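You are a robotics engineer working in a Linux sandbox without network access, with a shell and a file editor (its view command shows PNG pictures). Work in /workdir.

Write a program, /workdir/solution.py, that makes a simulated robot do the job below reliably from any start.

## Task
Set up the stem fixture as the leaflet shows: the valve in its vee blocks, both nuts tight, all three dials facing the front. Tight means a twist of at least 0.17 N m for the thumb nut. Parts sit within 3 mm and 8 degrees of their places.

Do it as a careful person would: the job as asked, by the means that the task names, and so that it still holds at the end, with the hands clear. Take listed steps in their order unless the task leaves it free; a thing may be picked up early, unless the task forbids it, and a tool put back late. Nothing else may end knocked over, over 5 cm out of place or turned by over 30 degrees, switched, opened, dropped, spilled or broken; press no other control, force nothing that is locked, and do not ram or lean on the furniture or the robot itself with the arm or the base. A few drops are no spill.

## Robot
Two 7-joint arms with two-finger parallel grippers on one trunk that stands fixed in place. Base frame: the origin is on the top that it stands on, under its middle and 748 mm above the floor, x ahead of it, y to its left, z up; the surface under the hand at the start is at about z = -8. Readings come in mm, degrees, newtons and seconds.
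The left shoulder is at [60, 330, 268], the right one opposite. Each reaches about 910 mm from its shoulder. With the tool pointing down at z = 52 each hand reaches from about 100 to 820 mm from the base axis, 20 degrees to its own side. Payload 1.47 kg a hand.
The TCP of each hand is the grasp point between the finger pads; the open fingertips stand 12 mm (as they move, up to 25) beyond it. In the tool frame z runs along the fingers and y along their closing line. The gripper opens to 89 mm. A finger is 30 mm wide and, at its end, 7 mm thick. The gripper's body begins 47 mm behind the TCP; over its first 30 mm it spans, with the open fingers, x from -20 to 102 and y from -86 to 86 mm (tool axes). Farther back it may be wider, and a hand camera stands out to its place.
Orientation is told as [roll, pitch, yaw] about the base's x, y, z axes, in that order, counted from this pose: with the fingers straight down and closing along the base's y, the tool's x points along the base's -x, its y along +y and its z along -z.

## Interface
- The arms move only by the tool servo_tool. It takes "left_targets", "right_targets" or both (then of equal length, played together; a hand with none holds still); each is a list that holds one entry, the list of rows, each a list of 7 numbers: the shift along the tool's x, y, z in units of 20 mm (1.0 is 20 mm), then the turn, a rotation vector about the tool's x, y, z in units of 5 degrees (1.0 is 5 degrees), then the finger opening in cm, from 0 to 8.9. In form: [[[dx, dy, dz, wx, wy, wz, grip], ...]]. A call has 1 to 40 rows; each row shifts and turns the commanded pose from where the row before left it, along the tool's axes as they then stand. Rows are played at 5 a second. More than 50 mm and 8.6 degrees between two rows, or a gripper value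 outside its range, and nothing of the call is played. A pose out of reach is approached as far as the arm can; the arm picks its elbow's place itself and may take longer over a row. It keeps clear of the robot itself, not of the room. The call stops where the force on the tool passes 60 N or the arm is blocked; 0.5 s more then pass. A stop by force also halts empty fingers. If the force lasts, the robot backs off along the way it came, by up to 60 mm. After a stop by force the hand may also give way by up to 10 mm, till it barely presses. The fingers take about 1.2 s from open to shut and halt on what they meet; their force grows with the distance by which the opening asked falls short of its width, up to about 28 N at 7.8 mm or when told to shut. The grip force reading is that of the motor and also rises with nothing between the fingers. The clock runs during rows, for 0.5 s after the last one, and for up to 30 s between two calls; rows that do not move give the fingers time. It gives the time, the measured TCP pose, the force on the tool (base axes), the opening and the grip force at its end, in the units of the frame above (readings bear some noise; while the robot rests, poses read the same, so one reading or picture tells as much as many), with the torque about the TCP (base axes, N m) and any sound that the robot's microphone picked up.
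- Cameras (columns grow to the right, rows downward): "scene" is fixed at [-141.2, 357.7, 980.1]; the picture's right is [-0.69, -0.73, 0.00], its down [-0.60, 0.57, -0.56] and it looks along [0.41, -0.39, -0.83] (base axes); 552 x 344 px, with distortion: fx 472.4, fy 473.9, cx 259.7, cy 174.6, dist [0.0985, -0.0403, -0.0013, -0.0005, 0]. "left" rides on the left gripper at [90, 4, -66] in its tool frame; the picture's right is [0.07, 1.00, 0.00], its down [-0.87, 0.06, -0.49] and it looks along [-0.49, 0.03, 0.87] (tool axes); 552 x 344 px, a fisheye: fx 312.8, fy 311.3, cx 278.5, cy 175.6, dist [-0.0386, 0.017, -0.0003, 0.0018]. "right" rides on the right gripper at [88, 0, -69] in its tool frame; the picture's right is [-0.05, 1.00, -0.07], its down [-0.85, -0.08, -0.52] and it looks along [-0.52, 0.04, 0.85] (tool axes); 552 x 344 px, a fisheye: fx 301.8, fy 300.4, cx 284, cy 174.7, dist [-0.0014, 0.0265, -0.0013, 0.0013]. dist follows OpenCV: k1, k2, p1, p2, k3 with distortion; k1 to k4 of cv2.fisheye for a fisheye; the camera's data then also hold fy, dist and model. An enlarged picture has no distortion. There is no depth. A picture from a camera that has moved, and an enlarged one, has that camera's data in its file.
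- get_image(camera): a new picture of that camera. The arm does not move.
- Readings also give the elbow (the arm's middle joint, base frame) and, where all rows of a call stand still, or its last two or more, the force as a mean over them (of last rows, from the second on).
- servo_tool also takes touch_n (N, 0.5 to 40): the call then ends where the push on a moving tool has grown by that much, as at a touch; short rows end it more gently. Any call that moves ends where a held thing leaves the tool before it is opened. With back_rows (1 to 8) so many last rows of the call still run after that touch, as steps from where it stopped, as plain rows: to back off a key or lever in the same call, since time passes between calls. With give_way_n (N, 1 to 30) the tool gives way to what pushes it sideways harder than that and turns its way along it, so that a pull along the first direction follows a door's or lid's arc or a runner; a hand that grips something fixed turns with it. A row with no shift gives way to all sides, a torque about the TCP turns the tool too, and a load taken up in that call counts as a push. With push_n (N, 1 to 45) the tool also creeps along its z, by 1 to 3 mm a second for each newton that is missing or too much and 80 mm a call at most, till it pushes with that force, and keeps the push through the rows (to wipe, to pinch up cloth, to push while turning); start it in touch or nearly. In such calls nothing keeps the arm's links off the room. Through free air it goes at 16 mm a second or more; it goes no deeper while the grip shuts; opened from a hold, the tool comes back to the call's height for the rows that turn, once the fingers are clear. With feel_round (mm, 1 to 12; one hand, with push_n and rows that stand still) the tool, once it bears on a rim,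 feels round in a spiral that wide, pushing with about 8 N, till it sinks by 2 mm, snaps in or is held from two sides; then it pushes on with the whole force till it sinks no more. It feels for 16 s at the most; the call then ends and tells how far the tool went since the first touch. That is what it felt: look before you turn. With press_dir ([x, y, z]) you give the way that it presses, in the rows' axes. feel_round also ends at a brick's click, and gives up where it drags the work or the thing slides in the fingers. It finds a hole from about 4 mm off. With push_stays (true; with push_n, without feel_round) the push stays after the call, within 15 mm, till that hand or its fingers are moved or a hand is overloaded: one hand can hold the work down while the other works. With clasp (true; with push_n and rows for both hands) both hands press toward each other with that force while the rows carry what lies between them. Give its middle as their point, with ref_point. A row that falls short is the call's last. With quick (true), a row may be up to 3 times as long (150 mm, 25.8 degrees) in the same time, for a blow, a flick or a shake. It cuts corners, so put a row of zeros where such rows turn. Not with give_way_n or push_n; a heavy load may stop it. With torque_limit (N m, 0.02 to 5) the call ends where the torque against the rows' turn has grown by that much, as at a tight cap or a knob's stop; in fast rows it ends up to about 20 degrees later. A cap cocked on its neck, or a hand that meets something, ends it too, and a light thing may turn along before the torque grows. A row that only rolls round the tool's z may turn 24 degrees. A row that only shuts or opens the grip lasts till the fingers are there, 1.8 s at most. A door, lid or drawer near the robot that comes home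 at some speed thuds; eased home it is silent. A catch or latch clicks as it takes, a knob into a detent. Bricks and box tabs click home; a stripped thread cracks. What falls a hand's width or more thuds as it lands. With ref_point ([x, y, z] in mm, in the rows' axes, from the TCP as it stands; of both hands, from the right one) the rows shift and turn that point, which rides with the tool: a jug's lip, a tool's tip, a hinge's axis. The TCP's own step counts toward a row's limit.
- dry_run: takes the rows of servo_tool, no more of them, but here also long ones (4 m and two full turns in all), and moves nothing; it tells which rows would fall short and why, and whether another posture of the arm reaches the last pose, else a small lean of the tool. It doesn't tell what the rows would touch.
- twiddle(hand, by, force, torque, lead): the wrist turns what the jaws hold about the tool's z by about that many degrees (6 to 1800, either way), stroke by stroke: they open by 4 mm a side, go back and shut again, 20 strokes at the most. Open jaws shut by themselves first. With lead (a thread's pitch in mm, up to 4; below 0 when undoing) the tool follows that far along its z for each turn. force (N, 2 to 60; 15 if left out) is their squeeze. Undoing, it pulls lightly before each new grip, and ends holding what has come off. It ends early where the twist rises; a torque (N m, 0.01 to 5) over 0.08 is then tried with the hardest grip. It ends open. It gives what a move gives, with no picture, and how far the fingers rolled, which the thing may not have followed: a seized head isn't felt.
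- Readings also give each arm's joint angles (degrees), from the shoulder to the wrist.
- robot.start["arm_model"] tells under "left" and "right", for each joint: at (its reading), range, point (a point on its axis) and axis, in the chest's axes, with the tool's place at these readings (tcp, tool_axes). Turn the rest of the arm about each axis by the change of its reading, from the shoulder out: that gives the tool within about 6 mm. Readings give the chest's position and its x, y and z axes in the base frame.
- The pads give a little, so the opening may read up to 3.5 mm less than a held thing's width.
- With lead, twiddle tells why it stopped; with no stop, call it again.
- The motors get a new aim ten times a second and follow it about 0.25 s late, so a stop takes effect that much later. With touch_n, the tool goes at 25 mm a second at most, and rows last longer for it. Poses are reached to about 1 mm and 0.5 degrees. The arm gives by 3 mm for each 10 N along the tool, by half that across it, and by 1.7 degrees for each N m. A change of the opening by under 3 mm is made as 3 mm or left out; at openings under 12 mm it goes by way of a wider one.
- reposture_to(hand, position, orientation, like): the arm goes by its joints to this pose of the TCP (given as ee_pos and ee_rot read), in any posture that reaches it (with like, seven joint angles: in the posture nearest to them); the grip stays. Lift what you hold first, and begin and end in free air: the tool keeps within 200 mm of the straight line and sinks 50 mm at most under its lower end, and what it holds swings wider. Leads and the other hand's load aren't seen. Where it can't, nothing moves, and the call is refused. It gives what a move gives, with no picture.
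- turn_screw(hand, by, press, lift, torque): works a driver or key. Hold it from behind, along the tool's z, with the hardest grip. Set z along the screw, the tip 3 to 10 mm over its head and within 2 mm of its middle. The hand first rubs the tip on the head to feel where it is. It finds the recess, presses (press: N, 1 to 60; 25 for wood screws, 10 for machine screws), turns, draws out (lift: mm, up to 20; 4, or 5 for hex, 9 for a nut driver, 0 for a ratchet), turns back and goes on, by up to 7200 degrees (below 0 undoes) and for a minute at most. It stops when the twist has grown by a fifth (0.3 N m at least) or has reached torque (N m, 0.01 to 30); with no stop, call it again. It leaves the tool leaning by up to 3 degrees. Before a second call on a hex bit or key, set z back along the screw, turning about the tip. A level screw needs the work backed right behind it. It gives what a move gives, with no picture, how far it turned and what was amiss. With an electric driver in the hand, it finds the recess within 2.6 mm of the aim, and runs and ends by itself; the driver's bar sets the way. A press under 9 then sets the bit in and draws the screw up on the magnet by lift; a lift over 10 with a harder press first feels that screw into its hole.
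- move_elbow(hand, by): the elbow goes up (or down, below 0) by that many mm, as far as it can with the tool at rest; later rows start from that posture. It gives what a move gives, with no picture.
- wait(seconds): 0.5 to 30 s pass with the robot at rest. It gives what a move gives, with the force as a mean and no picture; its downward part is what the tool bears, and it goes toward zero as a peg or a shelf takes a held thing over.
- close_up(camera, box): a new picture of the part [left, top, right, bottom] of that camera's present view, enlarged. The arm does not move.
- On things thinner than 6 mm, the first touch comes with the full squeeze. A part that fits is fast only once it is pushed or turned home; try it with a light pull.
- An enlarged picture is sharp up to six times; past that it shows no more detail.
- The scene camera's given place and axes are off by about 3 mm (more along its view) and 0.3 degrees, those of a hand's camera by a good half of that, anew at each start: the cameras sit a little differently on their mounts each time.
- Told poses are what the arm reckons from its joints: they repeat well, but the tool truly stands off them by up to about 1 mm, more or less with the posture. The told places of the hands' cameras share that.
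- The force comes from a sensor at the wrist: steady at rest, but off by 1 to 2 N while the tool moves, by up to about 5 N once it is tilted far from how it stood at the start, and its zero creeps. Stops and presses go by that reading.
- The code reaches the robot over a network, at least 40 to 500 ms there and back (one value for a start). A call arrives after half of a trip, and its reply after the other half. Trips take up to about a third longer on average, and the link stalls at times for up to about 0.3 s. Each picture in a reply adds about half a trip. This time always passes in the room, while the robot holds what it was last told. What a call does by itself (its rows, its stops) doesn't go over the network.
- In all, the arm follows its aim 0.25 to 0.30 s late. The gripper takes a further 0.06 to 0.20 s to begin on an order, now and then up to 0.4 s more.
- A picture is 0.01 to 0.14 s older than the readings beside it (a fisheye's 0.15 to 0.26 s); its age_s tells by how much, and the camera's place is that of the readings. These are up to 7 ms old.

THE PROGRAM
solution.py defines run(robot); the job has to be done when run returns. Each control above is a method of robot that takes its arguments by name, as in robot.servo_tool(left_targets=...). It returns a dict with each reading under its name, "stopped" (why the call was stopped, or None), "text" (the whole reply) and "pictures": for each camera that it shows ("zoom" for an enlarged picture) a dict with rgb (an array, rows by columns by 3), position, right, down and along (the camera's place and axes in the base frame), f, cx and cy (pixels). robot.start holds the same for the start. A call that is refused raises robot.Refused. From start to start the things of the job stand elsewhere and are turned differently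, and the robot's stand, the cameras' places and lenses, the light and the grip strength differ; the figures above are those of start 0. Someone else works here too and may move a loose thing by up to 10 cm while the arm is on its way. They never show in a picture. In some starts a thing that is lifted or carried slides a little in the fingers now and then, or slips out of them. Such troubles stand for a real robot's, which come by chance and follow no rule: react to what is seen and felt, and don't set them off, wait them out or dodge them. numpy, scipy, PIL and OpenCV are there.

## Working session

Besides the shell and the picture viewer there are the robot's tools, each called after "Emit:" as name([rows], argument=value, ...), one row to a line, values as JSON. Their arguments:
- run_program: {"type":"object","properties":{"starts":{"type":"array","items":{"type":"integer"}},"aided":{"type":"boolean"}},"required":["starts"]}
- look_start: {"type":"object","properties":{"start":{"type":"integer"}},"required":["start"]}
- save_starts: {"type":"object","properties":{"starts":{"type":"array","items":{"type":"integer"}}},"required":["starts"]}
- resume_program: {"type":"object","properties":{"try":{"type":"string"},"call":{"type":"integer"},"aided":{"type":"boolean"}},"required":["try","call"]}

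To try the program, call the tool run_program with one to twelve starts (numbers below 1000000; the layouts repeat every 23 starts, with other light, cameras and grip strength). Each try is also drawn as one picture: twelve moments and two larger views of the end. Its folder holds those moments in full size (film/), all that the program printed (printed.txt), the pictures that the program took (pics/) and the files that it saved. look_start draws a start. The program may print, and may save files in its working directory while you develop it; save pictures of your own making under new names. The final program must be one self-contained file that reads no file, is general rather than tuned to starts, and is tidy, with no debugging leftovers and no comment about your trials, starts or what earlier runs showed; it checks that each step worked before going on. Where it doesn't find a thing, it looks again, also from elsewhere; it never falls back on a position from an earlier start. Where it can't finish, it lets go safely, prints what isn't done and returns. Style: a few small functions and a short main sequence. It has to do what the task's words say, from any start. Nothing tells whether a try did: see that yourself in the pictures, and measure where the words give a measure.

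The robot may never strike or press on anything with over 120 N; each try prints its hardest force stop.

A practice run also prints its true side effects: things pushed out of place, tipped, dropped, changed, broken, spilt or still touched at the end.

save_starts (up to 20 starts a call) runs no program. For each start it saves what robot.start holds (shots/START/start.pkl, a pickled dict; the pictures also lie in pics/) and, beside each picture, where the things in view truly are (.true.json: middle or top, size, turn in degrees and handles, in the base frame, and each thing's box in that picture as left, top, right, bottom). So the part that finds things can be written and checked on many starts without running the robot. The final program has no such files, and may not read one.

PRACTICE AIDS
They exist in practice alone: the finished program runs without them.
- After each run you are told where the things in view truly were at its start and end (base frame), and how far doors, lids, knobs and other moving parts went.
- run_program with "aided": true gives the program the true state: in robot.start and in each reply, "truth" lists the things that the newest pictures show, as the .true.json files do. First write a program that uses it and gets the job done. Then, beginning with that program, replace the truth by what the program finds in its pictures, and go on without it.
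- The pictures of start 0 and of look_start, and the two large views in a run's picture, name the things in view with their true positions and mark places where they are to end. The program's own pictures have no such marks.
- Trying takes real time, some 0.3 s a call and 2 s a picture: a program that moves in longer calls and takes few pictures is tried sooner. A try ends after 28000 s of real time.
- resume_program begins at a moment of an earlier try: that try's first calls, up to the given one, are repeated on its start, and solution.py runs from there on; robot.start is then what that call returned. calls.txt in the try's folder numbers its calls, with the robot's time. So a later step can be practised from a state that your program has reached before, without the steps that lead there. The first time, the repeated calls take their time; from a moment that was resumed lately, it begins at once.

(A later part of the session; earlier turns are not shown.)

View /workdir/runs/053_start2025/film.png

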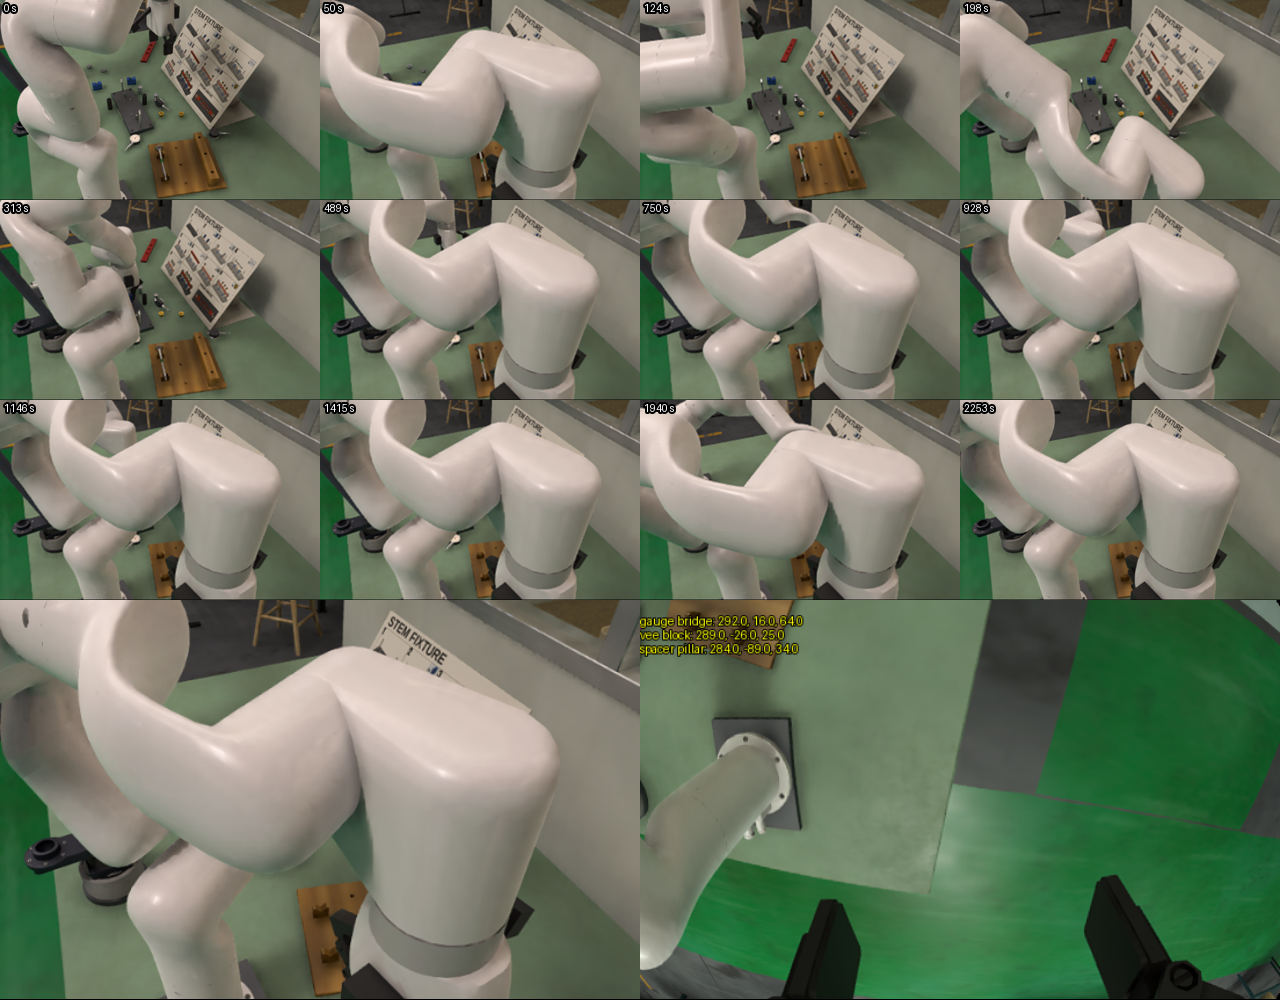

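```bash
cd /workdir && cat > dev/ends.py <<'E'
import glob,os,sys,cv2,numpy as np
run=int(sys.argv[1]); n=int(sys.argv[2]); starts=sys.argv[3:]
tiles=[]
for st in starts:
    fs=sorted(glob.glob(f'/workdir/runs/{run:03d}_start{st}/pics/*_zoom.png'),key=lambda s:int(os.path.basename(s).split('_')[0]))
    for f in fs[-1:-1-2*n:-2]:
        im=cv2.imread(f); k=330/max(im.shape[:2]); im=cv2.resize(im,None,fx=k,fy=k,interpolation=cv2.INTER_AREA)
        t=np.zeros((330,330,3),np.uint8); t[:im.shape[0],:im.shape[1]]=im[:330,:330]
        cv2.putText(t,st,(4,16),0,.55,(0,255,255),1,cv2.LINE_AA); tiles.append(t)
c=4 if n!=3 else 3
while len(tiles)%c: tiles.append(np.zeros((330,330,3),np.uint8))
cv2.imwrite('/workdir/pics/ends.png',np.vstack([np.hstack(tiles[i:i+c]) for i in range(0,len(tiles),c)]))
E
python3 dev/ends.py 53 3 2025; cmp solution.py /tmp/solution_053.py && echo clean
```

```text
clean
```

View /workdir/pics/ends.png

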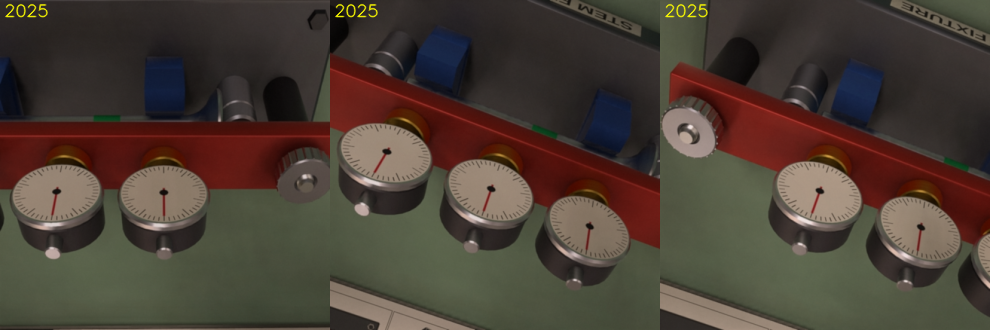

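Emit:
run_program(starts=[3000,3001,3002,3003,3004,3005,3006,3007,3008,3009,3010,3011])

```text
start 3000: the program ran to its end; ended at 1763 s after 727 calls; force stops 0; side effects: none; picture: runs/054_start3000/film.png
truly, at the start (base frame, mm): vee block middle [178.0, 4.0, 10.0], turned -114.0 degrees; end stop middle [447.0, -23.0, 13.0], turned -15.0 degrees; spacer pillar middle [229.0, 231.0, 19.0], turned 136.0 degrees; vee block middle [282.0, 145.0, 10.0], turned -51.0 degrees; end stop middle [44.0, 141.0, 13.0], turned 142.0 degrees; spacer pillar middle [461.0, 77.0, 19.0], turned -63.0 degrees; gauge bridge middle [432.0, 265.0, -1.0], turned -102.0 degrees; setting valve middle [211.0, -477.0, 22.0], turned -116.0 degrees; gauge bush middle [206.0, -164.0, 3.0], turned 171.0 degrees; dial gauge middle [379.0, -504.0, 48.0], turned -80.0 degrees; gauge bush middle [455.0, -488.0, 3.0], turned 111.0 degrees; dial gauge middle [422.0, -144.0, 3.0], turned -95.0 degrees; gauge bush middle [381.0, -213.0, 3.0], turned -102.0 degrees; dial gauge middle [483.0, -469.0, 3.0], turned 67.0 degrees; thumb nut middle [264.0, 180.0, 1.0], turned -29.0 degrees; thumb nut middle [303.0, 198.0, 1.0], turned -57.0 degrees
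truly, at the end (base frame, mm): vee block middle [294.0, -75.0, 29.0], turned -89.0 degrees; end stop middle [293.0, -37.0, 32.0], turned -74.0 degrees; spacer pillar middle [296.0, -227.0, 38.0], turned 124.0 degrees; vee block middle [295.0, -163.0, 29.0], turned -89.0 degrees; end stop middle [295.0, -189.0, 32.0], turned 136.0 degrees; spacer pillar middle [292.0, -11.0, 38.0], turned -2.0 degrees; gauge bridge middle [294.0, -119.0, 70.0], turned 91.0 degrees; setting valve middle [294.0, -114.0, 42.0], turned 1.0 degrees; gauge bush middle [295.0, -164.0, 75.0], turned 76.0 degrees; dial gauge middle [295.0, -119.0, 90.0], turned -89.0 degrees; gauge bush middle [294.0, -75.0, 75.0], turned 161.0 degrees; dial gauge middle [295.0, -164.0, 90.0], turned -89.0 degrees; gauge bush middle [295.0, -119.0, 75.0], turned -63.0 degrees; dial gauge middle [293.0, -75.0, 90.0], turned -89.0 degrees; thumb nut middle [296.0, -226.0, 83.0], turned 75.0 degrees; thumb nut middle [292.0, -11.0, 83.0], turned -41.0 degrees

start 3001: the program ran to its end; ended at 1955 s after 959 calls; force stops 0; side effects: none; picture: runs/054_start3001/film.png
truly, at the start (base frame, mm): vee block middle [485.0, -132.0, 13.0], turned -24.0 degrees; end stop middle [243.0, -145.0, 16.0], turned 146.0 degrees; spacer pillar middle [476.0, 58.0, 22.0], turned -149.0 degrees; vee block middle [350.0, -47.0, 13.0], turned 5.0 degrees; end stop middle [357.0, -103.0, 16.0], turned -13.0 degrees; spacer pillar middle [570.0, 30.0, 22.0], turned 145.0 degrees; gauge bridge middle [289.0, 150.0, 3.0], turned -17.0 degrees; setting valve middle [885.0, -76.0, 24.0], turned -17.0 degrees; gauge bush middle [711.0, 40.0, 6.0], turned -160.0 degrees; dial gauge middle [608.0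, -141.0, 6.0], turned -117.0 degrees; gauge bush middle [870.0, -208.0, 6.0], turned -74.0 degrees; dial gauge middle [900.0, 174.0, 6.0], turned 120.0 degrees; gauge bush middle [696.0, -148.0, 6.0], turned -3.0 degrees; dial gauge middle [671.0, 59.0, 6.0], turned -160.0 degrees; thumb nut middle [293.0, 41.0, 4.0], turned -145.0 degrees; thumb nut middle [219.0, -47.0, 4.0], turned 7.0 degrees
truly, at the end (base frame, mm): vee block middle [536.0, -34.0, 31.0], turned -4.0 degrees; end stop middle [501.0, -31.0, 34.0], turned -97.0 degrees; spacer pillar middle [476.0, -29.0, 40.0], turned 162.0 degrees; vee block middle [621.0, -40.0, 31.0], turned -4.0 degrees; end stop middle [645.0, -41.0, 34.0], turned -61.0 degrees; spacer pillar middle [682.0, -44.0, 40.0], turned 127.0 degrees; gauge bridge middle [578.0, -37.0, 70.0], turned -4.0 degrees; setting valve middle [573.0, -36.0, 43.0], turned -94.0 degrees; gauge bush middle [536.0, -34.0, 75.0], turned -144.0 degrees; dial gauge middle [536.0, -34.0, 89.0], turned -4.0 degrees; gauge bush middle [620.0, -39.0, 75.0], turned -25.0 degrees; dial gauge middle [620.0, -39.0, 89.0], turned -4.0 degrees; gauge bush middle [578.0, -36.0, 75.0], turned 11.0 degrees; dial gauge middle [578.0, -36.0, 89.0], turned -4.0 degrees; thumb nut middle [475.0, -30.0, 83.0], turned -160.0 degrees; thumb nut middle [682.0, -44.0, 83.0], turned -50.0 degrees

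start 3002: the program ran to its end; ended at 1590 s after 765 calls; force stops 0; side effects: none; picture: runs/054_start3002/film.png
truly, at the start (base frame, mm): vee block middle [208.0, -44.0, 9.0], turned -102.0 degrees; end stop middle [218.0, 53.0, 12.0], turned 5.0 degrees; spacer pillar middle [641.0, -56.0, 18.0], turned 154.0 degrees; vee block middle [357.0, 0.0, 9.0], turned -77.0 degrees; end stop middle [480.0, -271.0, 12.0], turned -139.0 degrees; spacer pillar middle [347.0, -86.0, 18.0], turned -7.0 degrees; gauge bridge middle [446.0, 99.0, -1.0], turned -79.0 degrees; setting valve middle [125.0, -553.0, 21.0], turned -105.0 degrees; gauge bush middle [387.0, -481.0, 3.0], turned 148.0 degrees; dial gauge middle [357.0, -187.0, 21.0], turned -166.0 degrees; gauge bush middle [383.0, -297.0, 3.0], turned 101.0 degrees; dial gauge middle [193.0, -438.0, 4.0], turned 170.0 degrees; gauge bush middle [345.0, -730.0, 3.0], turned -134.0 degrees; dial gauge middle [217.0, -500.0, 10.0], turned 32.0 degrees; thumb nut middle [317.0, 157.0, 1.0], turned -121.0 degrees; thumb nut middle [374.0, 80.0, 1.0], turned -84.0 degrees
truly, at the end (base frame, mm): vee block middle [314.0, -181.0, 28.0], turned -95.0 degrees; end stop middle [318.0, -145.0, 31.0], turned -1.0 degrees; spacer pillar middle [302.0, -328.0, 37.0], turned -16.0 degrees; vee block middle [307.0, -267.0, 28.0], turned -94.0 degrees; end stop middle [305.0, -291.0, 31.0], turned 8.0 degrees; spacer pillar middle [320.0, -119.0, 37.0], turned -19.0 degrees; gauge bridge middle [311.0, -223.0, 68.0], turned -95.0 degrees; setting valve middle [311.0, -218.0, 40.0], turned -5.0 degrees; gauge bush middle [315.0, -180.0, 72.0], turned -111.0 degrees; dial gauge middle [311.0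, -223.0, 87.0], turned -95.0 degrees; gauge bush middle [311.0, -224.0, 72.0], turned 130.0 degrees; dial gauge middle [315.0, -180.0, 87.0], turned -95.0 degrees; gauge bush middle [307.0, -266.0, 72.0], turned -5.0 degrees; dial gauge middle [307.0, -265.0, 87.0], turned -95.0 degrees; thumb nut middle [302.0, -328.0, 80.0], turned 162.0 degrees; thumb nut middle [320.0, -120.0, 80.0], turned -118.0 degrees

start 3003: the program ran to its end; ended at 1839 s after 823 calls; force stops 0; side effects: none; picture: runs/054_start3003/film.png
truly, at the start (base frame, mm): vee block middle [229.0, 361.0, 9.0], turned -83.0 degrees; end stop middle [440.0, 205.0, 12.0], turned -1.0 degrees; spacer pillar middle [592.0, 421.0, 19.0], turned -82.0 degrees; vee block middle [404.0, 368.0, 9.0], turned -129.0 degrees; end stop middle [538.0, 465.0, 12.0], turned -129.0 degrees; spacer pillar middle [473.0, 283.0, 19.0], turned -36.0 degrees; gauge bridge middle [102.0, 507.0, -1.0], turned 92.0 degrees; setting valve middle [283.0, -95.0, 21.0], turned -153.0 degrees; gauge bush middle [468.0, 169.0, 3.0], turned 43.0 degrees; dial gauge middle [197.0, -110.0, 4.0], turned 65.0 degrees; gauge bush middle [187.0, 188.0, 3.0], turned 58.0 degrees; dial gauge middle [468.0, 39.0, 2.0], turned -74.0 degrees; gauge bush middle [418.0, -84.0, 10.0], turned 40.0 degrees; dial gauge middle [311.0, -217.0, 10.0], turned 105.0 degrees; thumb nut middle [427.0, 483.0, 0.0], turned -105.0 degrees; thumb nut middle [319.0, 552.0, 0.0], turned -120.0 degrees
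truly, at the end (base frame, mm): vee block middle [310.0, 161.0, 28.0], turned 86.0 degrees; end stop middle [320.0, 284.0, 31.0], turned -56.0 degrees; spacer pillar middle [305.0, 99.0, 37.0], turned 98.0 degrees; vee block middle [317.0, 248.0, 28.0], turned 86.0 degrees; end stop middle [308.0, 136.0, 31.0], turned 127.0 degrees; spacer pillar middle [322.0, 310.0, 37.0], turned 49.0 degrees; gauge bridge middle [314.0, 205.0, 68.0], turned -94.0 degrees; setting valve middle [314.0, 211.0, 41.0], turned 176.0 degrees; gauge bush middle [314.0, 205.0, 73.0], turned 39.0 degrees; dial gauge middle [314.0, 206.0, 88.0], turned -94.0 degrees; gauge bush middle [311.0, 162.0, 73.0], turned 79.0 degrees; dial gauge middle [317.0, 248.0, 88.0], turned -95.0 degrees; gauge bush middle [318.0, 249.0, 73.0], turned 5.0 degrees; dial gauge middle [310.0, 162.0, 88.0], turned -95.0 degrees; thumb nut middle [305.0, 99.0, 81.0], turned -147.0 degrees; thumb nut middle [322.0, 310.0, 81.0], turned -168.0 degrees

start 3004: the program ran to its end; ended at 1793 s after 740 calls; force stops 0; side effects: none; picture: runs/054_start3004/film.png
truly, at the start (base frame, mm): vee block middle [308.0, 537.0, 13.0], turned -77.0 degrees; end stop middle [383.0, 244.0, 15.0], turned -75.0 degrees; spacer pillar middle [266.0, 393.0, 22.0], turned -95.0 degrees; vee block middle [374.0, 447.0, 13.0], turned -47.0 degrees; end stop middle [150.0, 485.0, 15.0], turned -63.0 degrees; spacer pillar middle [160.0, 293.0, 22.0], turned 129.0 degrees; gauge bridge middle [474.0, 695.0, 2.0], turned 89.0 degrees; setting valve middle [190.0, -94.0, 24.0], turned -108.0 degrees; gauge bush middle [454.0, 169.0, 6.0], turned 29.0 degrees; dial gauge middle [356.0, 73.0, 5.0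], turned -143.0 degrees; gauge bush middle [406.0, 58.0, 6.0], turned 85.0 degrees; dial gauge middle [206.0, 142.0, 5.0], turned -42.0 degrees; gauge bush middle [484.0, 108.0, 6.0], turned 153.0 degrees; dial gauge middle [507.0, -57.0, 10.0], turned 137.0 degrees; thumb nut middle [262.0, 490.0, 4.0], turned -71.0 degrees; thumb nut middle [354.0, 573.0, 4.0], turned -43.0 degrees
truly, at the end (base frame, mm): vee block middle [312.0, 200.0, 31.0], turned 93.0 degrees; end stop middle [305.0, 324.0, 34.0], turned -159.0 degrees; spacer pillar middle [304.0, 349.0, 41.0], turned -64.0 degrees; vee block middle [307.0, 287.0, 31.0], turned -87.0 degrees; end stop middle [313.0, 175.0, 34.0], turned 150.0 degrees; spacer pillar middle [315.0, 138.0, 41.0], turned 103.0 degrees; gauge bridge middle [310.0, 243.0, 71.0], turned -87.0 degrees; setting valve middle [309.0, 248.0, 44.0], turned -107.0 degrees; gauge bush middle [310.0, 243.0, 77.0], turned 21.0 degrees; dial gauge middle [308.0, 287.0, 91.0], turned -87.0 degrees; gauge bush middle [313.0, 200.0, 76.0], turned 64.0 degrees; dial gauge middle [312.0, 200.0, 91.0], turned -87.0 degrees; gauge bush middle [308.0, 286.0, 76.0], turned 106.0 degrees; dial gauge middle [310.0, 243.0, 91.0], turned -87.0 degrees; thumb nut middle [304.0, 349.0, 84.0], turned 99.0 degrees; thumb nut middle [315.0, 138.0, 84.0], turned 75.0 degrees

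start 3005: the program ran to its end; ended at 2037 s after 896 calls; force stops 0; side effects: none; picture: runs/054_start3005/film.png
truly, at the start (base frame, mm): vee block middle [240.0, 297.0, 6.0], turned -73.0 degrees; end stop middle [429.0, 212.0, 9.0], turned 13.0 degrees; spacer pillar middle [357.0, 176.0, 15.0], turned 70.0 degrees; vee block middle [304.0, 327.0, 6.0], turned -100.0 degrees; end stop middle [433.0, 325.0, 9.0], turned -149.0 degrees; spacer pillar middle [464.0, 35.0, 15.0], turned -150.0 degrees; gauge bridge middle [417.0, 402.0, -4.0], turned 176.0 degrees; setting valve middle [268.0, -167.0, 17.0], turned -108.0 degrees; gauge bush middle [477.0, -297.0, -1.0], turned 111.0 degrees; dial gauge middle [195.0, 116.0, -1.0], turned -49.0 degrees; gauge bush middle [223.0, 233.0, -1.0], turned 12.0 degrees; dial gauge middle [256.0, -30.0, -1.0], turned -149.0 degrees; gauge bush middle [366.0, -290.0, -1.0], turned -98.0 degrees; dial gauge middle [475.0, 132.0, -1.0], turned -70.0 degrees; thumb nut middle [166.0, 488.0, -3.0], turned -112.0 degrees; thumb nut middle [301.0, 466.0, -3.0], turned 106.0 degrees
truly, at the end (base frame, mm): vee block middle [288.0, 98.0, 25.0], turned -91.0 degrees; end stop middle [287.0, 73.0, 27.0], turned -60.0 degrees; spacer pillar middle [292.0, 244.0, 33.0], turned 38.0 degrees; vee block middle [290.0, 183.0, 25.0], turned 89.0 degrees; end stop middle [291.0, 219.0, 27.0], turned 136.0 degrees; spacer pillar middle [286.0, 37.0, 33.0], turned -138.0 degrees; gauge bridge middle [290.0, 141.0, 64.0], turned 88.0 degrees; setting valve middle [289.0, 146.0, 36.0], turned -1.0 degrees; gauge bush middle [291.0, 184.0, 69.0], turned 172.0 degrees; dial gauge middle [291.0, 184.0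, 83.0], turned -92.0 degrees; gauge bush middle [289.0, 98.0, 68.0], turned 112.0 degrees; dial gauge middle [288.0, 98.0, 83.0], turned -92.0 degrees; gauge bush middle [290.0, 141.0, 68.0], turned -41.0 degrees; dial gauge middle [289.0, 141.0, 83.0], turned -93.0 degrees; thumb nut middle [286.0, 37.0, 76.0], turned -79.0 degrees; thumb nut middle [292.0, 245.0, 76.0], turned 177.0 degrees

start 3006: the program ran to its end; ended at 1484 s after 703 calls; force stops 0; side effects: none; picture: runs/054_start3006/film.png
truly, at the start (base frame, mm): vee block middle [272.0, 375.0, 12.0], turned -59.0 degrees; end stop middle [372.0, 288.0, 15.0], turned -29.0 degrees; spacer pillar middle [325.0, 371.0, 22.0], turned 48.0 degrees; vee block middle [286.0, 670.0, 12.0], turned 143.0 degrees; end stop middle [370.0, 220.0, 15.0], turned 179.0 degrees; spacer pillar middle [464.0, 307.0, 22.0], turned -51.0 degrees; gauge bridge middle [394.0, 443.0, 1.0], turned -94.0 degrees; setting valve middle [247.0, -82.0, 24.0], turned -22.0 degrees; gauge bush middle [536.0, -139.0, 5.0], turned -118.0 degrees; dial gauge middle [435.0, 44.0, 5.0], turned -16.0 degrees; gauge bush middle [598.0, -89.0, 5.0], turned -121.0 degrees; dial gauge middle [551.0, 60.0, 9.0], turned 167.0 degrees; gauge bush middle [350.0, -236.0, 5.0], turned -28.0 degrees; dial gauge middle [168.0, 36.0, 5.0], turned -64.0 degrees; thumb nut middle [170.0, 582.0, 3.0], turned -114.0 degrees; thumb nut middle [275.0, 548.0, 3.0], turned -123.0 degrees
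truly, at the end (base frame, mm): vee block middle [302.0, 164.0, 32.0], turned 89.0 degrees; end stop middle [304.0, 294.0, 35.0], turned -124.0 degrees; spacer pillar middle [304.0, 320.0, 42.0], turned 76.0 degrees; vee block middle [303.0, 255.0, 32.0], turned -91.0 degrees; end stop middle [301.0, 137.0, 35.0], turned 88.0 degrees; spacer pillar middle [301.0, 97.0, 42.0], turned -126.0 degrees; gauge bridge middle [303.0, 209.0, 74.0], turned 89.0 degrees; setting valve middle [302.0, 217.0, 45.0], turned -53.0 degrees; gauge bush middle [303.0, 255.0, 79.0], turned -76.0 degrees; dial gauge middle [302.0, 255.0, 95.0], turned -91.0 degrees; gauge bush middle [303.0, 163.0, 79.0], turned -73.0 degrees; dial gauge middle [302.0, 209.0, 95.0], turned -91.0 degrees; gauge bush middle [302.0, 209.0, 79.0], turned 3.0 degrees; dial gauge middle [302.0, 164.0, 95.0], turned -91.0 degrees; thumb nut middle [304.0, 321.0, 88.0], turned -137.0 degrees; thumb nut middle [300.0, 98.0, 88.0], turned -177.0 degrees

start 3007: the program ran to its end; ended at 1662 s after 728 calls; force stops 0; side effects: none; picture: runs/054_start3007/film.png
truly, at the start (base frame, mm): vee block middle [238.0, 187.0, 11.0], turned -43.0 degrees; end stop middle [165.0, 71.0, 14.0], turned -23.0 degrees; spacer pillar middle [166.0, 125.0, 20.0], turned 48.0 degrees; vee block middle [330.0, 213.0, 11.0], turned -92.0 degrees; end stop middle [182.0, -59.0, 14.0], turned -97.0 degrees; spacer pillar middle [167.0, 441.0, 20.0], turned -24.0 degrees; gauge bridge middle [437.0, 273.0, 0.0], turned -82.0 degrees; setting valve middle [330.0, -214.0, 23.0], turned -111.0 degrees; gauge bush middle [370.0, -200.0, 12.0], turned 97.0 degrees; dial gauge middle [185.0, -148.0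, 4.0], turned -38.0 degrees; gauge bush middle [480.0, -52.0, 4.0], turned 45.0 degrees; dial gauge middle [369.0, -335.0, 4.0], turned -69.0 degrees; gauge bush middle [443.0, -396.0, 4.0], turned -16.0 degrees; dial gauge middle [223.0, -51.0, 8.0], turned -174.0 degrees; thumb nut middle [269.0, 437.0, 2.0], turned -78.0 degrees; thumb nut middle [411.0, 459.0, 2.0], turned -59.0 degrees
truly, at the end (base frame, mm): vee block middle [317.0, 5.0, 30.0], turned -86.0 degrees; end stop middle [308.0, 128.0, 32.0], turned -71.0 degrees; spacer pillar middle [306.0, 154.0, 39.0], turned 22.0 degrees; vee block middle [311.0, 92.0, 30.0], turned 94.0 degrees; spacer pillar middle [322.0, -58.0, 39.0], turned -158.0 degrees; gauge bridge middle [313.0, 49.0, 70.0], turned -86.0 degrees; setting valve middle [314.0, 55.0, 42.0], turned -20.0 degrees; gauge bush middle [310.0, 92.0, 74.0], turned 85.0 degrees; dial gauge middle [316.0, 6.0, 89.0], turned -86.0 degrees; gauge bush middle [314.0, 49.0, 74.0], turned 47.0 degrees; dial gauge middle [310.0, 92.0, 89.0], turned -85.0 degrees; gauge bush middle [317.0, 5.0, 74.0], turned 80.0 degrees; dial gauge middle [313.0, 49.0, 89.0], turned -86.0 degrees; thumb nut middle [322.0, -57.0, 82.0], turned 82.0 degrees; thumb nut middle [306.0, 154.0, 82.0], turned 130.0 degrees

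start 3008: the program ran to its end; ended at 1747 s after 907 calls; force stops 0; side effects: none; picture: runs/054_start3008/film.png
truly, at the start (base frame, mm): vee block middle [140.0, -36.0, 11.0], turned 168.0 degrees; end stop middle [247.0, -159.0, 14.0], turned -85.0 degrees; spacer pillar middle [474.0, -105.0, 20.0], turned -141.0 degrees; vee block middle [263.0, -2.0, 11.0], turned -115.0 degrees; end stop middle [330.0, 278.0, 14.0], turned -47.0 degrees; spacer pillar middle [162.0, -87.0, 20.0], turned 92.0 degrees; gauge bridge middle [449.0, 44.0, 1.0], turned 90.0 degrees; setting valve middle [264.0, -475.0, 23.0], turned -113.0 degrees; gauge bush middle [345.0, -544.0, 12.0], turned 42.0 degrees; dial gauge middle [419.0, -257.0, 4.0], turned -32.0 degrees; gauge bush middle [291.0, -518.0, 12.0], turned 27.0 degrees; dial gauge middle [134.0, -468.0, 4.0], turned -92.0 degrees; gauge bush middle [390.0, -635.0, 5.0], turned -132.0 degrees; dial gauge middle [338.0, -383.0, 13.0], turned -167.0 degrees; thumb nut middle [318.0, 135.0, 2.0], turned -112.0 degrees; thumb nut middle [221.0, 243.0, 2.0], turned -82.0 degrees
truly, at the end (base frame, mm): vee block middle [309.0, -122.0, 30.0], turned 89.0 degrees; end stop middle [307.0, -232.0, 33.0], turned 4.0 degrees; spacer pillar middle [310.0, -61.0, 39.0], turned 157.0 degrees; vee block middle [308.0, -207.0, 30.0], turned -91.0 degrees; end stop middle [309.0, -86.0, 33.0], turned -124.0 degrees; spacer pillar middle [306.0, -269.0, 39.0], turned 78.0 degrees; gauge bridge middle [308.0, -164.0, 69.0], turned 89.0 degrees; setting valve middle [308.0, -159.0, 42.0], turned 42.0 degrees; gauge bush middle [307.0, -207.0, 74.0], turned -130.0 degrees; dial gauge middle [307.0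, -208.0, 88.0], turned -91.0 degrees; gauge bush middle [309.0, -121.0, 74.0], turned 62.0 degrees; dial gauge middle [307.0, -164.0, 88.0], turned -91.0 degrees; gauge bush middle [308.0, -164.0, 74.0], turned -43.0 degrees; dial gauge middle [309.0, -121.0, 88.0], turned -91.0 degrees; thumb nut middle [310.0, -60.0, 82.0], turned 77.0 degrees; thumb nut middle [307.0, -268.0, 82.0], turned -167.0 degrees

start 3009: the program ran to its end; ended at 1885 s after 899 calls; force stops 0; side effects: none; picture: runs/054_start3009/film.png
truly, at the start (base frame, mm): vee block middle [269.0, 354.0, 15.0], turned -98.0 degrees; end stop middle [410.0, 457.0, 18.0], turned -147.0 degrees; spacer pillar middle [254.0, 265.0, 25.0], turned 51.0 degrees; vee block middle [474.0, 306.0, 15.0], turned -104.0 degrees; end stop middle [407.0, 382.0, 18.0], turned 90.0 degrees; spacer pillar middle [690.0, 506.0, 25.0], turned 35.0 degrees; gauge bridge middle [449.0, 131.0, 5.0], turned -148.0 degrees; setting valve middle [83.0, -68.0, 28.0], turned -156.0 degrees; gauge bush middle [315.0, -69.0, 8.0], turned -125.0 degrees; dial gauge middle [246.0, -21.0, 13.0], turned -47.0 degrees; gauge bush middle [362.0, 10.0, 8.0], turned -52.0 degrees; dial gauge middle [113.0, 60.0, 13.0], turned 17.0 degrees; gauge bush middle [309.0, -254.0, 8.0], turned 174.0 degrees; dial gauge middle [68.0, 146.0, 8.0], turned -118.0 degrees; thumb nut middle [548.0, 316.0, 6.0], turned -162.0 degrees; thumb nut middle [643.0, 396.0, 6.0], turned -168.0 degrees
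truly, at the end (base frame, mm): vee block middle [272.0, 117.0, 35.0], turned 50.0 degrees; end stop middle [255.0, 97.0, 38.0], turned 64.0 degrees; spacer pillar middle [230.0, 68.0, 44.0], turned -64.0 degrees; vee block middle [330.0, 187.0, 35.0], turned -130.0 degrees; end stop middle [354.0, 216.0, 38.0], turned 108.0 degrees; spacer pillar middle [372.0, 236.0, 44.0], turned -95.0 degrees; gauge bridge middle [301.0, 152.0, 77.0], turned -130.0 degrees; setting valve middle [304.0, 155.0, 48.0], turned -40.0 degrees; gauge bush middle [330.0, 186.0, 82.0], turned -86.0 degrees; dial gauge middle [301.0, 153.0, 97.0], turned -130.0 degrees; gauge bush middle [301.0, 152.0, 82.0], turned -47.0 degrees; dial gauge middle [272.0, 118.0, 97.0], turned -130.0 degrees; gauge bush middle [272.0, 117.0, 82.0], turned -115.0 degrees; dial gauge middle [330.0, 187.0, 97.0], turned -130.0 degrees; thumb nut middle [372.0, 236.0, 90.0], turned 95.0 degrees; thumb nut middle [230.0, 68.0, 90.0], turned 55.0 degrees

start 3010: the program ran to its end; ended at 1578 s after 719 calls; force stops 0; side effects: none; picture: runs/054_start3010/film.png
truly, at the start (base frame, mm): vee block middle [283.0, 373.0, 6.0], turned -95.0 degrees; end stop middle [164.0, 316.0, 9.0], turned 108.0 degrees; spacer pillar middle [366.0, 353.0, 16.0], turned -31.0 degrees; vee block middle [473.0, 360.0, 6.0], turned -85.0 degrees; end stop middle [275.0, 410.0, 9.0], turned 119.0 degrees; spacer pillar middle [119.0, 450.0, 16.0], turned -45.0 degrees; gauge bridge middle [517.0, 553.0, -4.0], turned 91.0 degrees; setting valve middle [183.0, -116.0, 18.0], turned -119.0 degrees; gauge bush middle [396.0, 186.0, 0.0], turned -153.0 degrees; dial gauge middle [543.0, -272.0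, -1.0], turned -140.0 degrees; gauge bush middle [542.0, 197.0, 0.0], turned 91.0 degrees; dial gauge middle [205.0, 108.0, -1.0], turned -141.0 degrees; gauge bush middle [402.0, 137.0, 0.0], turned 90.0 degrees; dial gauge middle [230.0, -10.0, 5.0], turned -111.0 degrees; thumb nut middle [451.0, 481.0, -3.0], turned -57.0 degrees; thumb nut middle [411.0, 538.0, -3.0], turned -89.0 degrees
truly, at the end (base frame, mm): vee block middle [331.0, 161.0, 26.0], turned 88.0 degrees; end stop middle [331.0, 136.0, 28.0], turned 33.0 degrees; spacer pillar middle [335.0, 313.0, 35.0], turned -32.0 degrees; vee block middle [334.0, 249.0, 26.0], turned -92.0 degrees; end stop middle [335.0, 286.0, 28.0], turned -2.0 degrees; spacer pillar middle [330.0, 98.0, 35.0], turned 180.0 degrees; gauge bridge middle [333.0, 206.0, 66.0], turned -91.0 degrees; setting valve middle [333.0, 211.0, 38.0], turned -2.0 degrees; gauge bush middle [332.0, 162.0, 71.0], turned 169.0 degrees; dial gauge middle [334.0, 206.0, 86.0], turned -91.0 degrees; gauge bush middle [334.0, 250.0, 71.0], turned 82.0 degrees; dial gauge middle [331.0, 162.0, 86.0], turned -91.0 degrees; gauge bush middle [333.0, 206.0, 71.0], turned 37.0 degrees; dial gauge middle [333.0, 249.0, 86.0], turned -91.0 degrees; thumb nut middle [330.0, 98.0, 79.0], turned 18.0 degrees; thumb nut middle [335.0, 312.0, 79.0], turned 24.0 degrees

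start 3011: the program ran to its end; ended at 1676 s after 689 calls; force stops 0; side effects: none; picture: runs/054_start3011/film.png
truly, at the start (base frame, mm): vee block middle [266.0, 134.0, 11.0], turned -141.0 degrees; end stop middle [409.0, 69.0, 14.0], turned 42.0 degrees; spacer pillar middle [364.0, 182.0, 21.0], turned 101.0 degrees; vee block middle [452.0, -30.0, 11.0], turned -148.0 degrees; end stop middle [190.0, -80.0, 14.0], turned -53.0 degrees; spacer pillar middle [316.0, 64.0, 21.0], turned 169.0 degrees; gauge bridge middle [615.0, 150.0, 1.0], turned 127.0 degrees; setting valve middle [250.0, -444.0, 23.0], turned -113.0 degrees; gauge bush middle [421.0, -155.0, 5.0], turned -140.0 degrees; dial gauge middle [324.0, -40.0, 23.0], turned 81.0 degrees; gauge bush middle [225.0, -170.0, 5.0], turned -44.0 degrees; dial gauge middle [310.0, -409.0, 13.0], turned 138.0 degrees; gauge bush middle [308.0, -249.0, 5.0], turned -7.0 degrees; dial gauge middle [413.0, -614.0, 4.0], turned -77.0 degrees; thumb nut middle [413.0, 210.0, 2.0], turned -60.0 degrees; thumb nut middle [410.0, 312.0, 2.0], turned 68.0 degrees
truly, at the end (base frame, mm): vee block middle [327.0, -59.0, 31.0], turned 87.0 degrees; end stop middle [322.0, -173.0, 33.0], turned 85.0 degrees; spacer pillar middle [320.0, -210.0, 40.0], turned 96.0 degrees; vee block middle [322.0, -147.0, 31.0], turned -93.0 degrees; end stop middle [329.0, -22.0, 33.0], turned -23.0 degrees; spacer pillar middle [330.0, 4.0, 40.0], turned 180.0 degrees; gauge bridge middle [325.0, -102.0, 71.0], turned 87.0 degrees; setting valve middle [325.0, -97.0, 43.0], turned -3.0 degrees; gauge bush middle [326.0, -102.0, 76.0], turned -138.0 degrees; dial gauge middle [325.0, -102.0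, 91.0], turned -92.0 degrees; gauge bush middle [328.0, -58.0, 76.0], turned -110.0 degrees; dial gauge middle [327.0, -59.0, 91.0], turned -92.0 degrees; gauge bush middle [323.0, -147.0, 76.0], turned 22.0 degrees; dial gauge middle [323.0, -147.0, 91.0], turned -93.0 degrees; thumb nut middle [320.0, -211.0, 84.0], turned 47.0 degrees; thumb nut middle [330.0, 4.0, 84.0], turned 162.0 degrees
```

```bash
cd /workdir && cp solution.py /tmp/solution_054.py; for s in $(seq 3000 3011); do d=runs/054_start$s; echo "$s printed:[$(cat $d/printed.txt | tr '\n' ' ' | cut -c1-200)] twiddles: $(grep -c twiddle $d/calls.txt)"; done; grep twiddle runs/054_start3000/calls.txt | cut -c1-250; ls runs/054_start3000; python3 dev/ends.py 54 1 $(seq 3000 3011)
```

```text
3000 printed:[] twiddles: 8
3001 printed:[] twiddles: 8
3002 printed:[] twiddles: 6
3003 printed:[] twiddles: 8
3004 printed:[] twiddles: 6
3005 printed:[] twiddles: 8
3006 printed:[] twiddles: 8
3007 printed:[] twiddles: 8
3008 printed:[] twiddles: 6
3009 printed:[] twiddles: 8
3010 printed:[] twiddles: 8
3011 printed:[] twiddles: 8
394 811.3 s twiddle
395 873.4 s twiddle
396 920.8 s twiddle
397 933.0 s twiddle
437 1066.0 s twiddle
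438 1127.9 s twiddle
439 1174.4 s twiddle
440 1188.6 s twiddle
calls.txt
film
film.png
pics
printed.txt
solution.py
```

View /workdir/pics/ends.png

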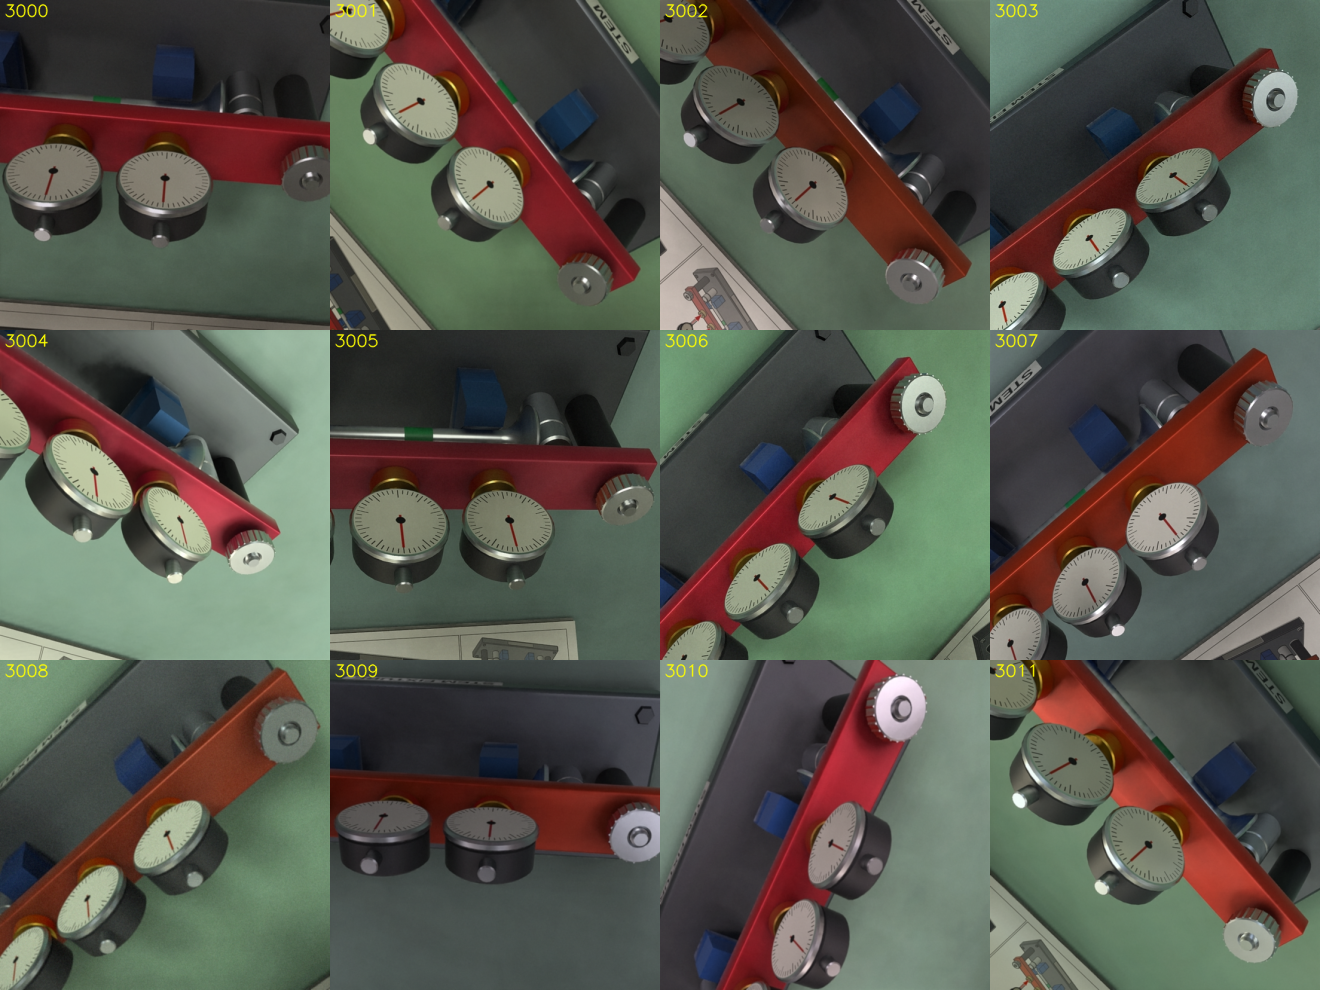

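View /workdir/runs/054_start3007/film.png

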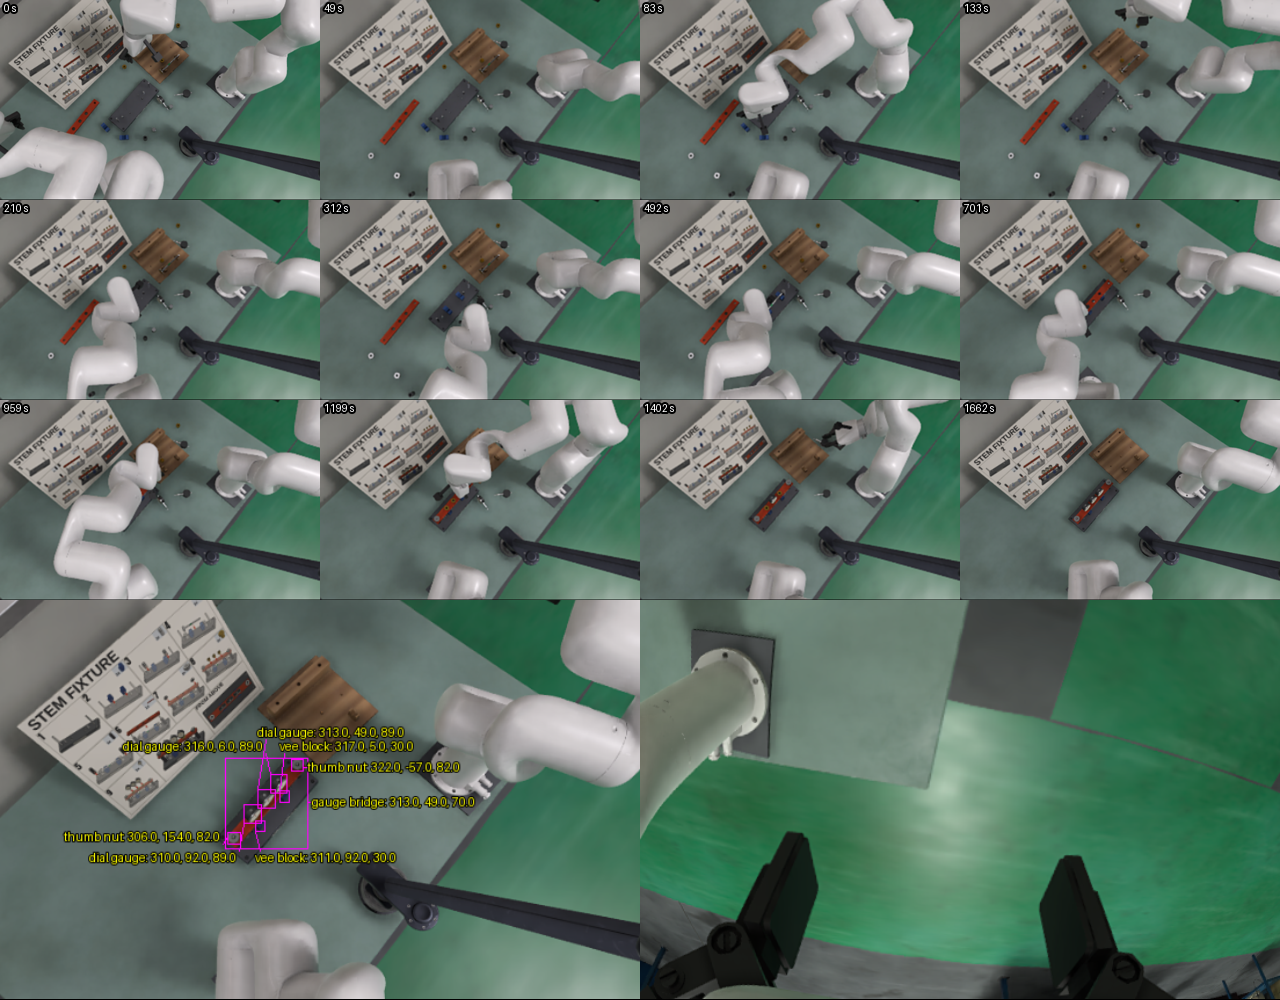

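```bash
cd /workdir && python3 dev/ends.py 54 4 3007
```

```text
(no output)
```

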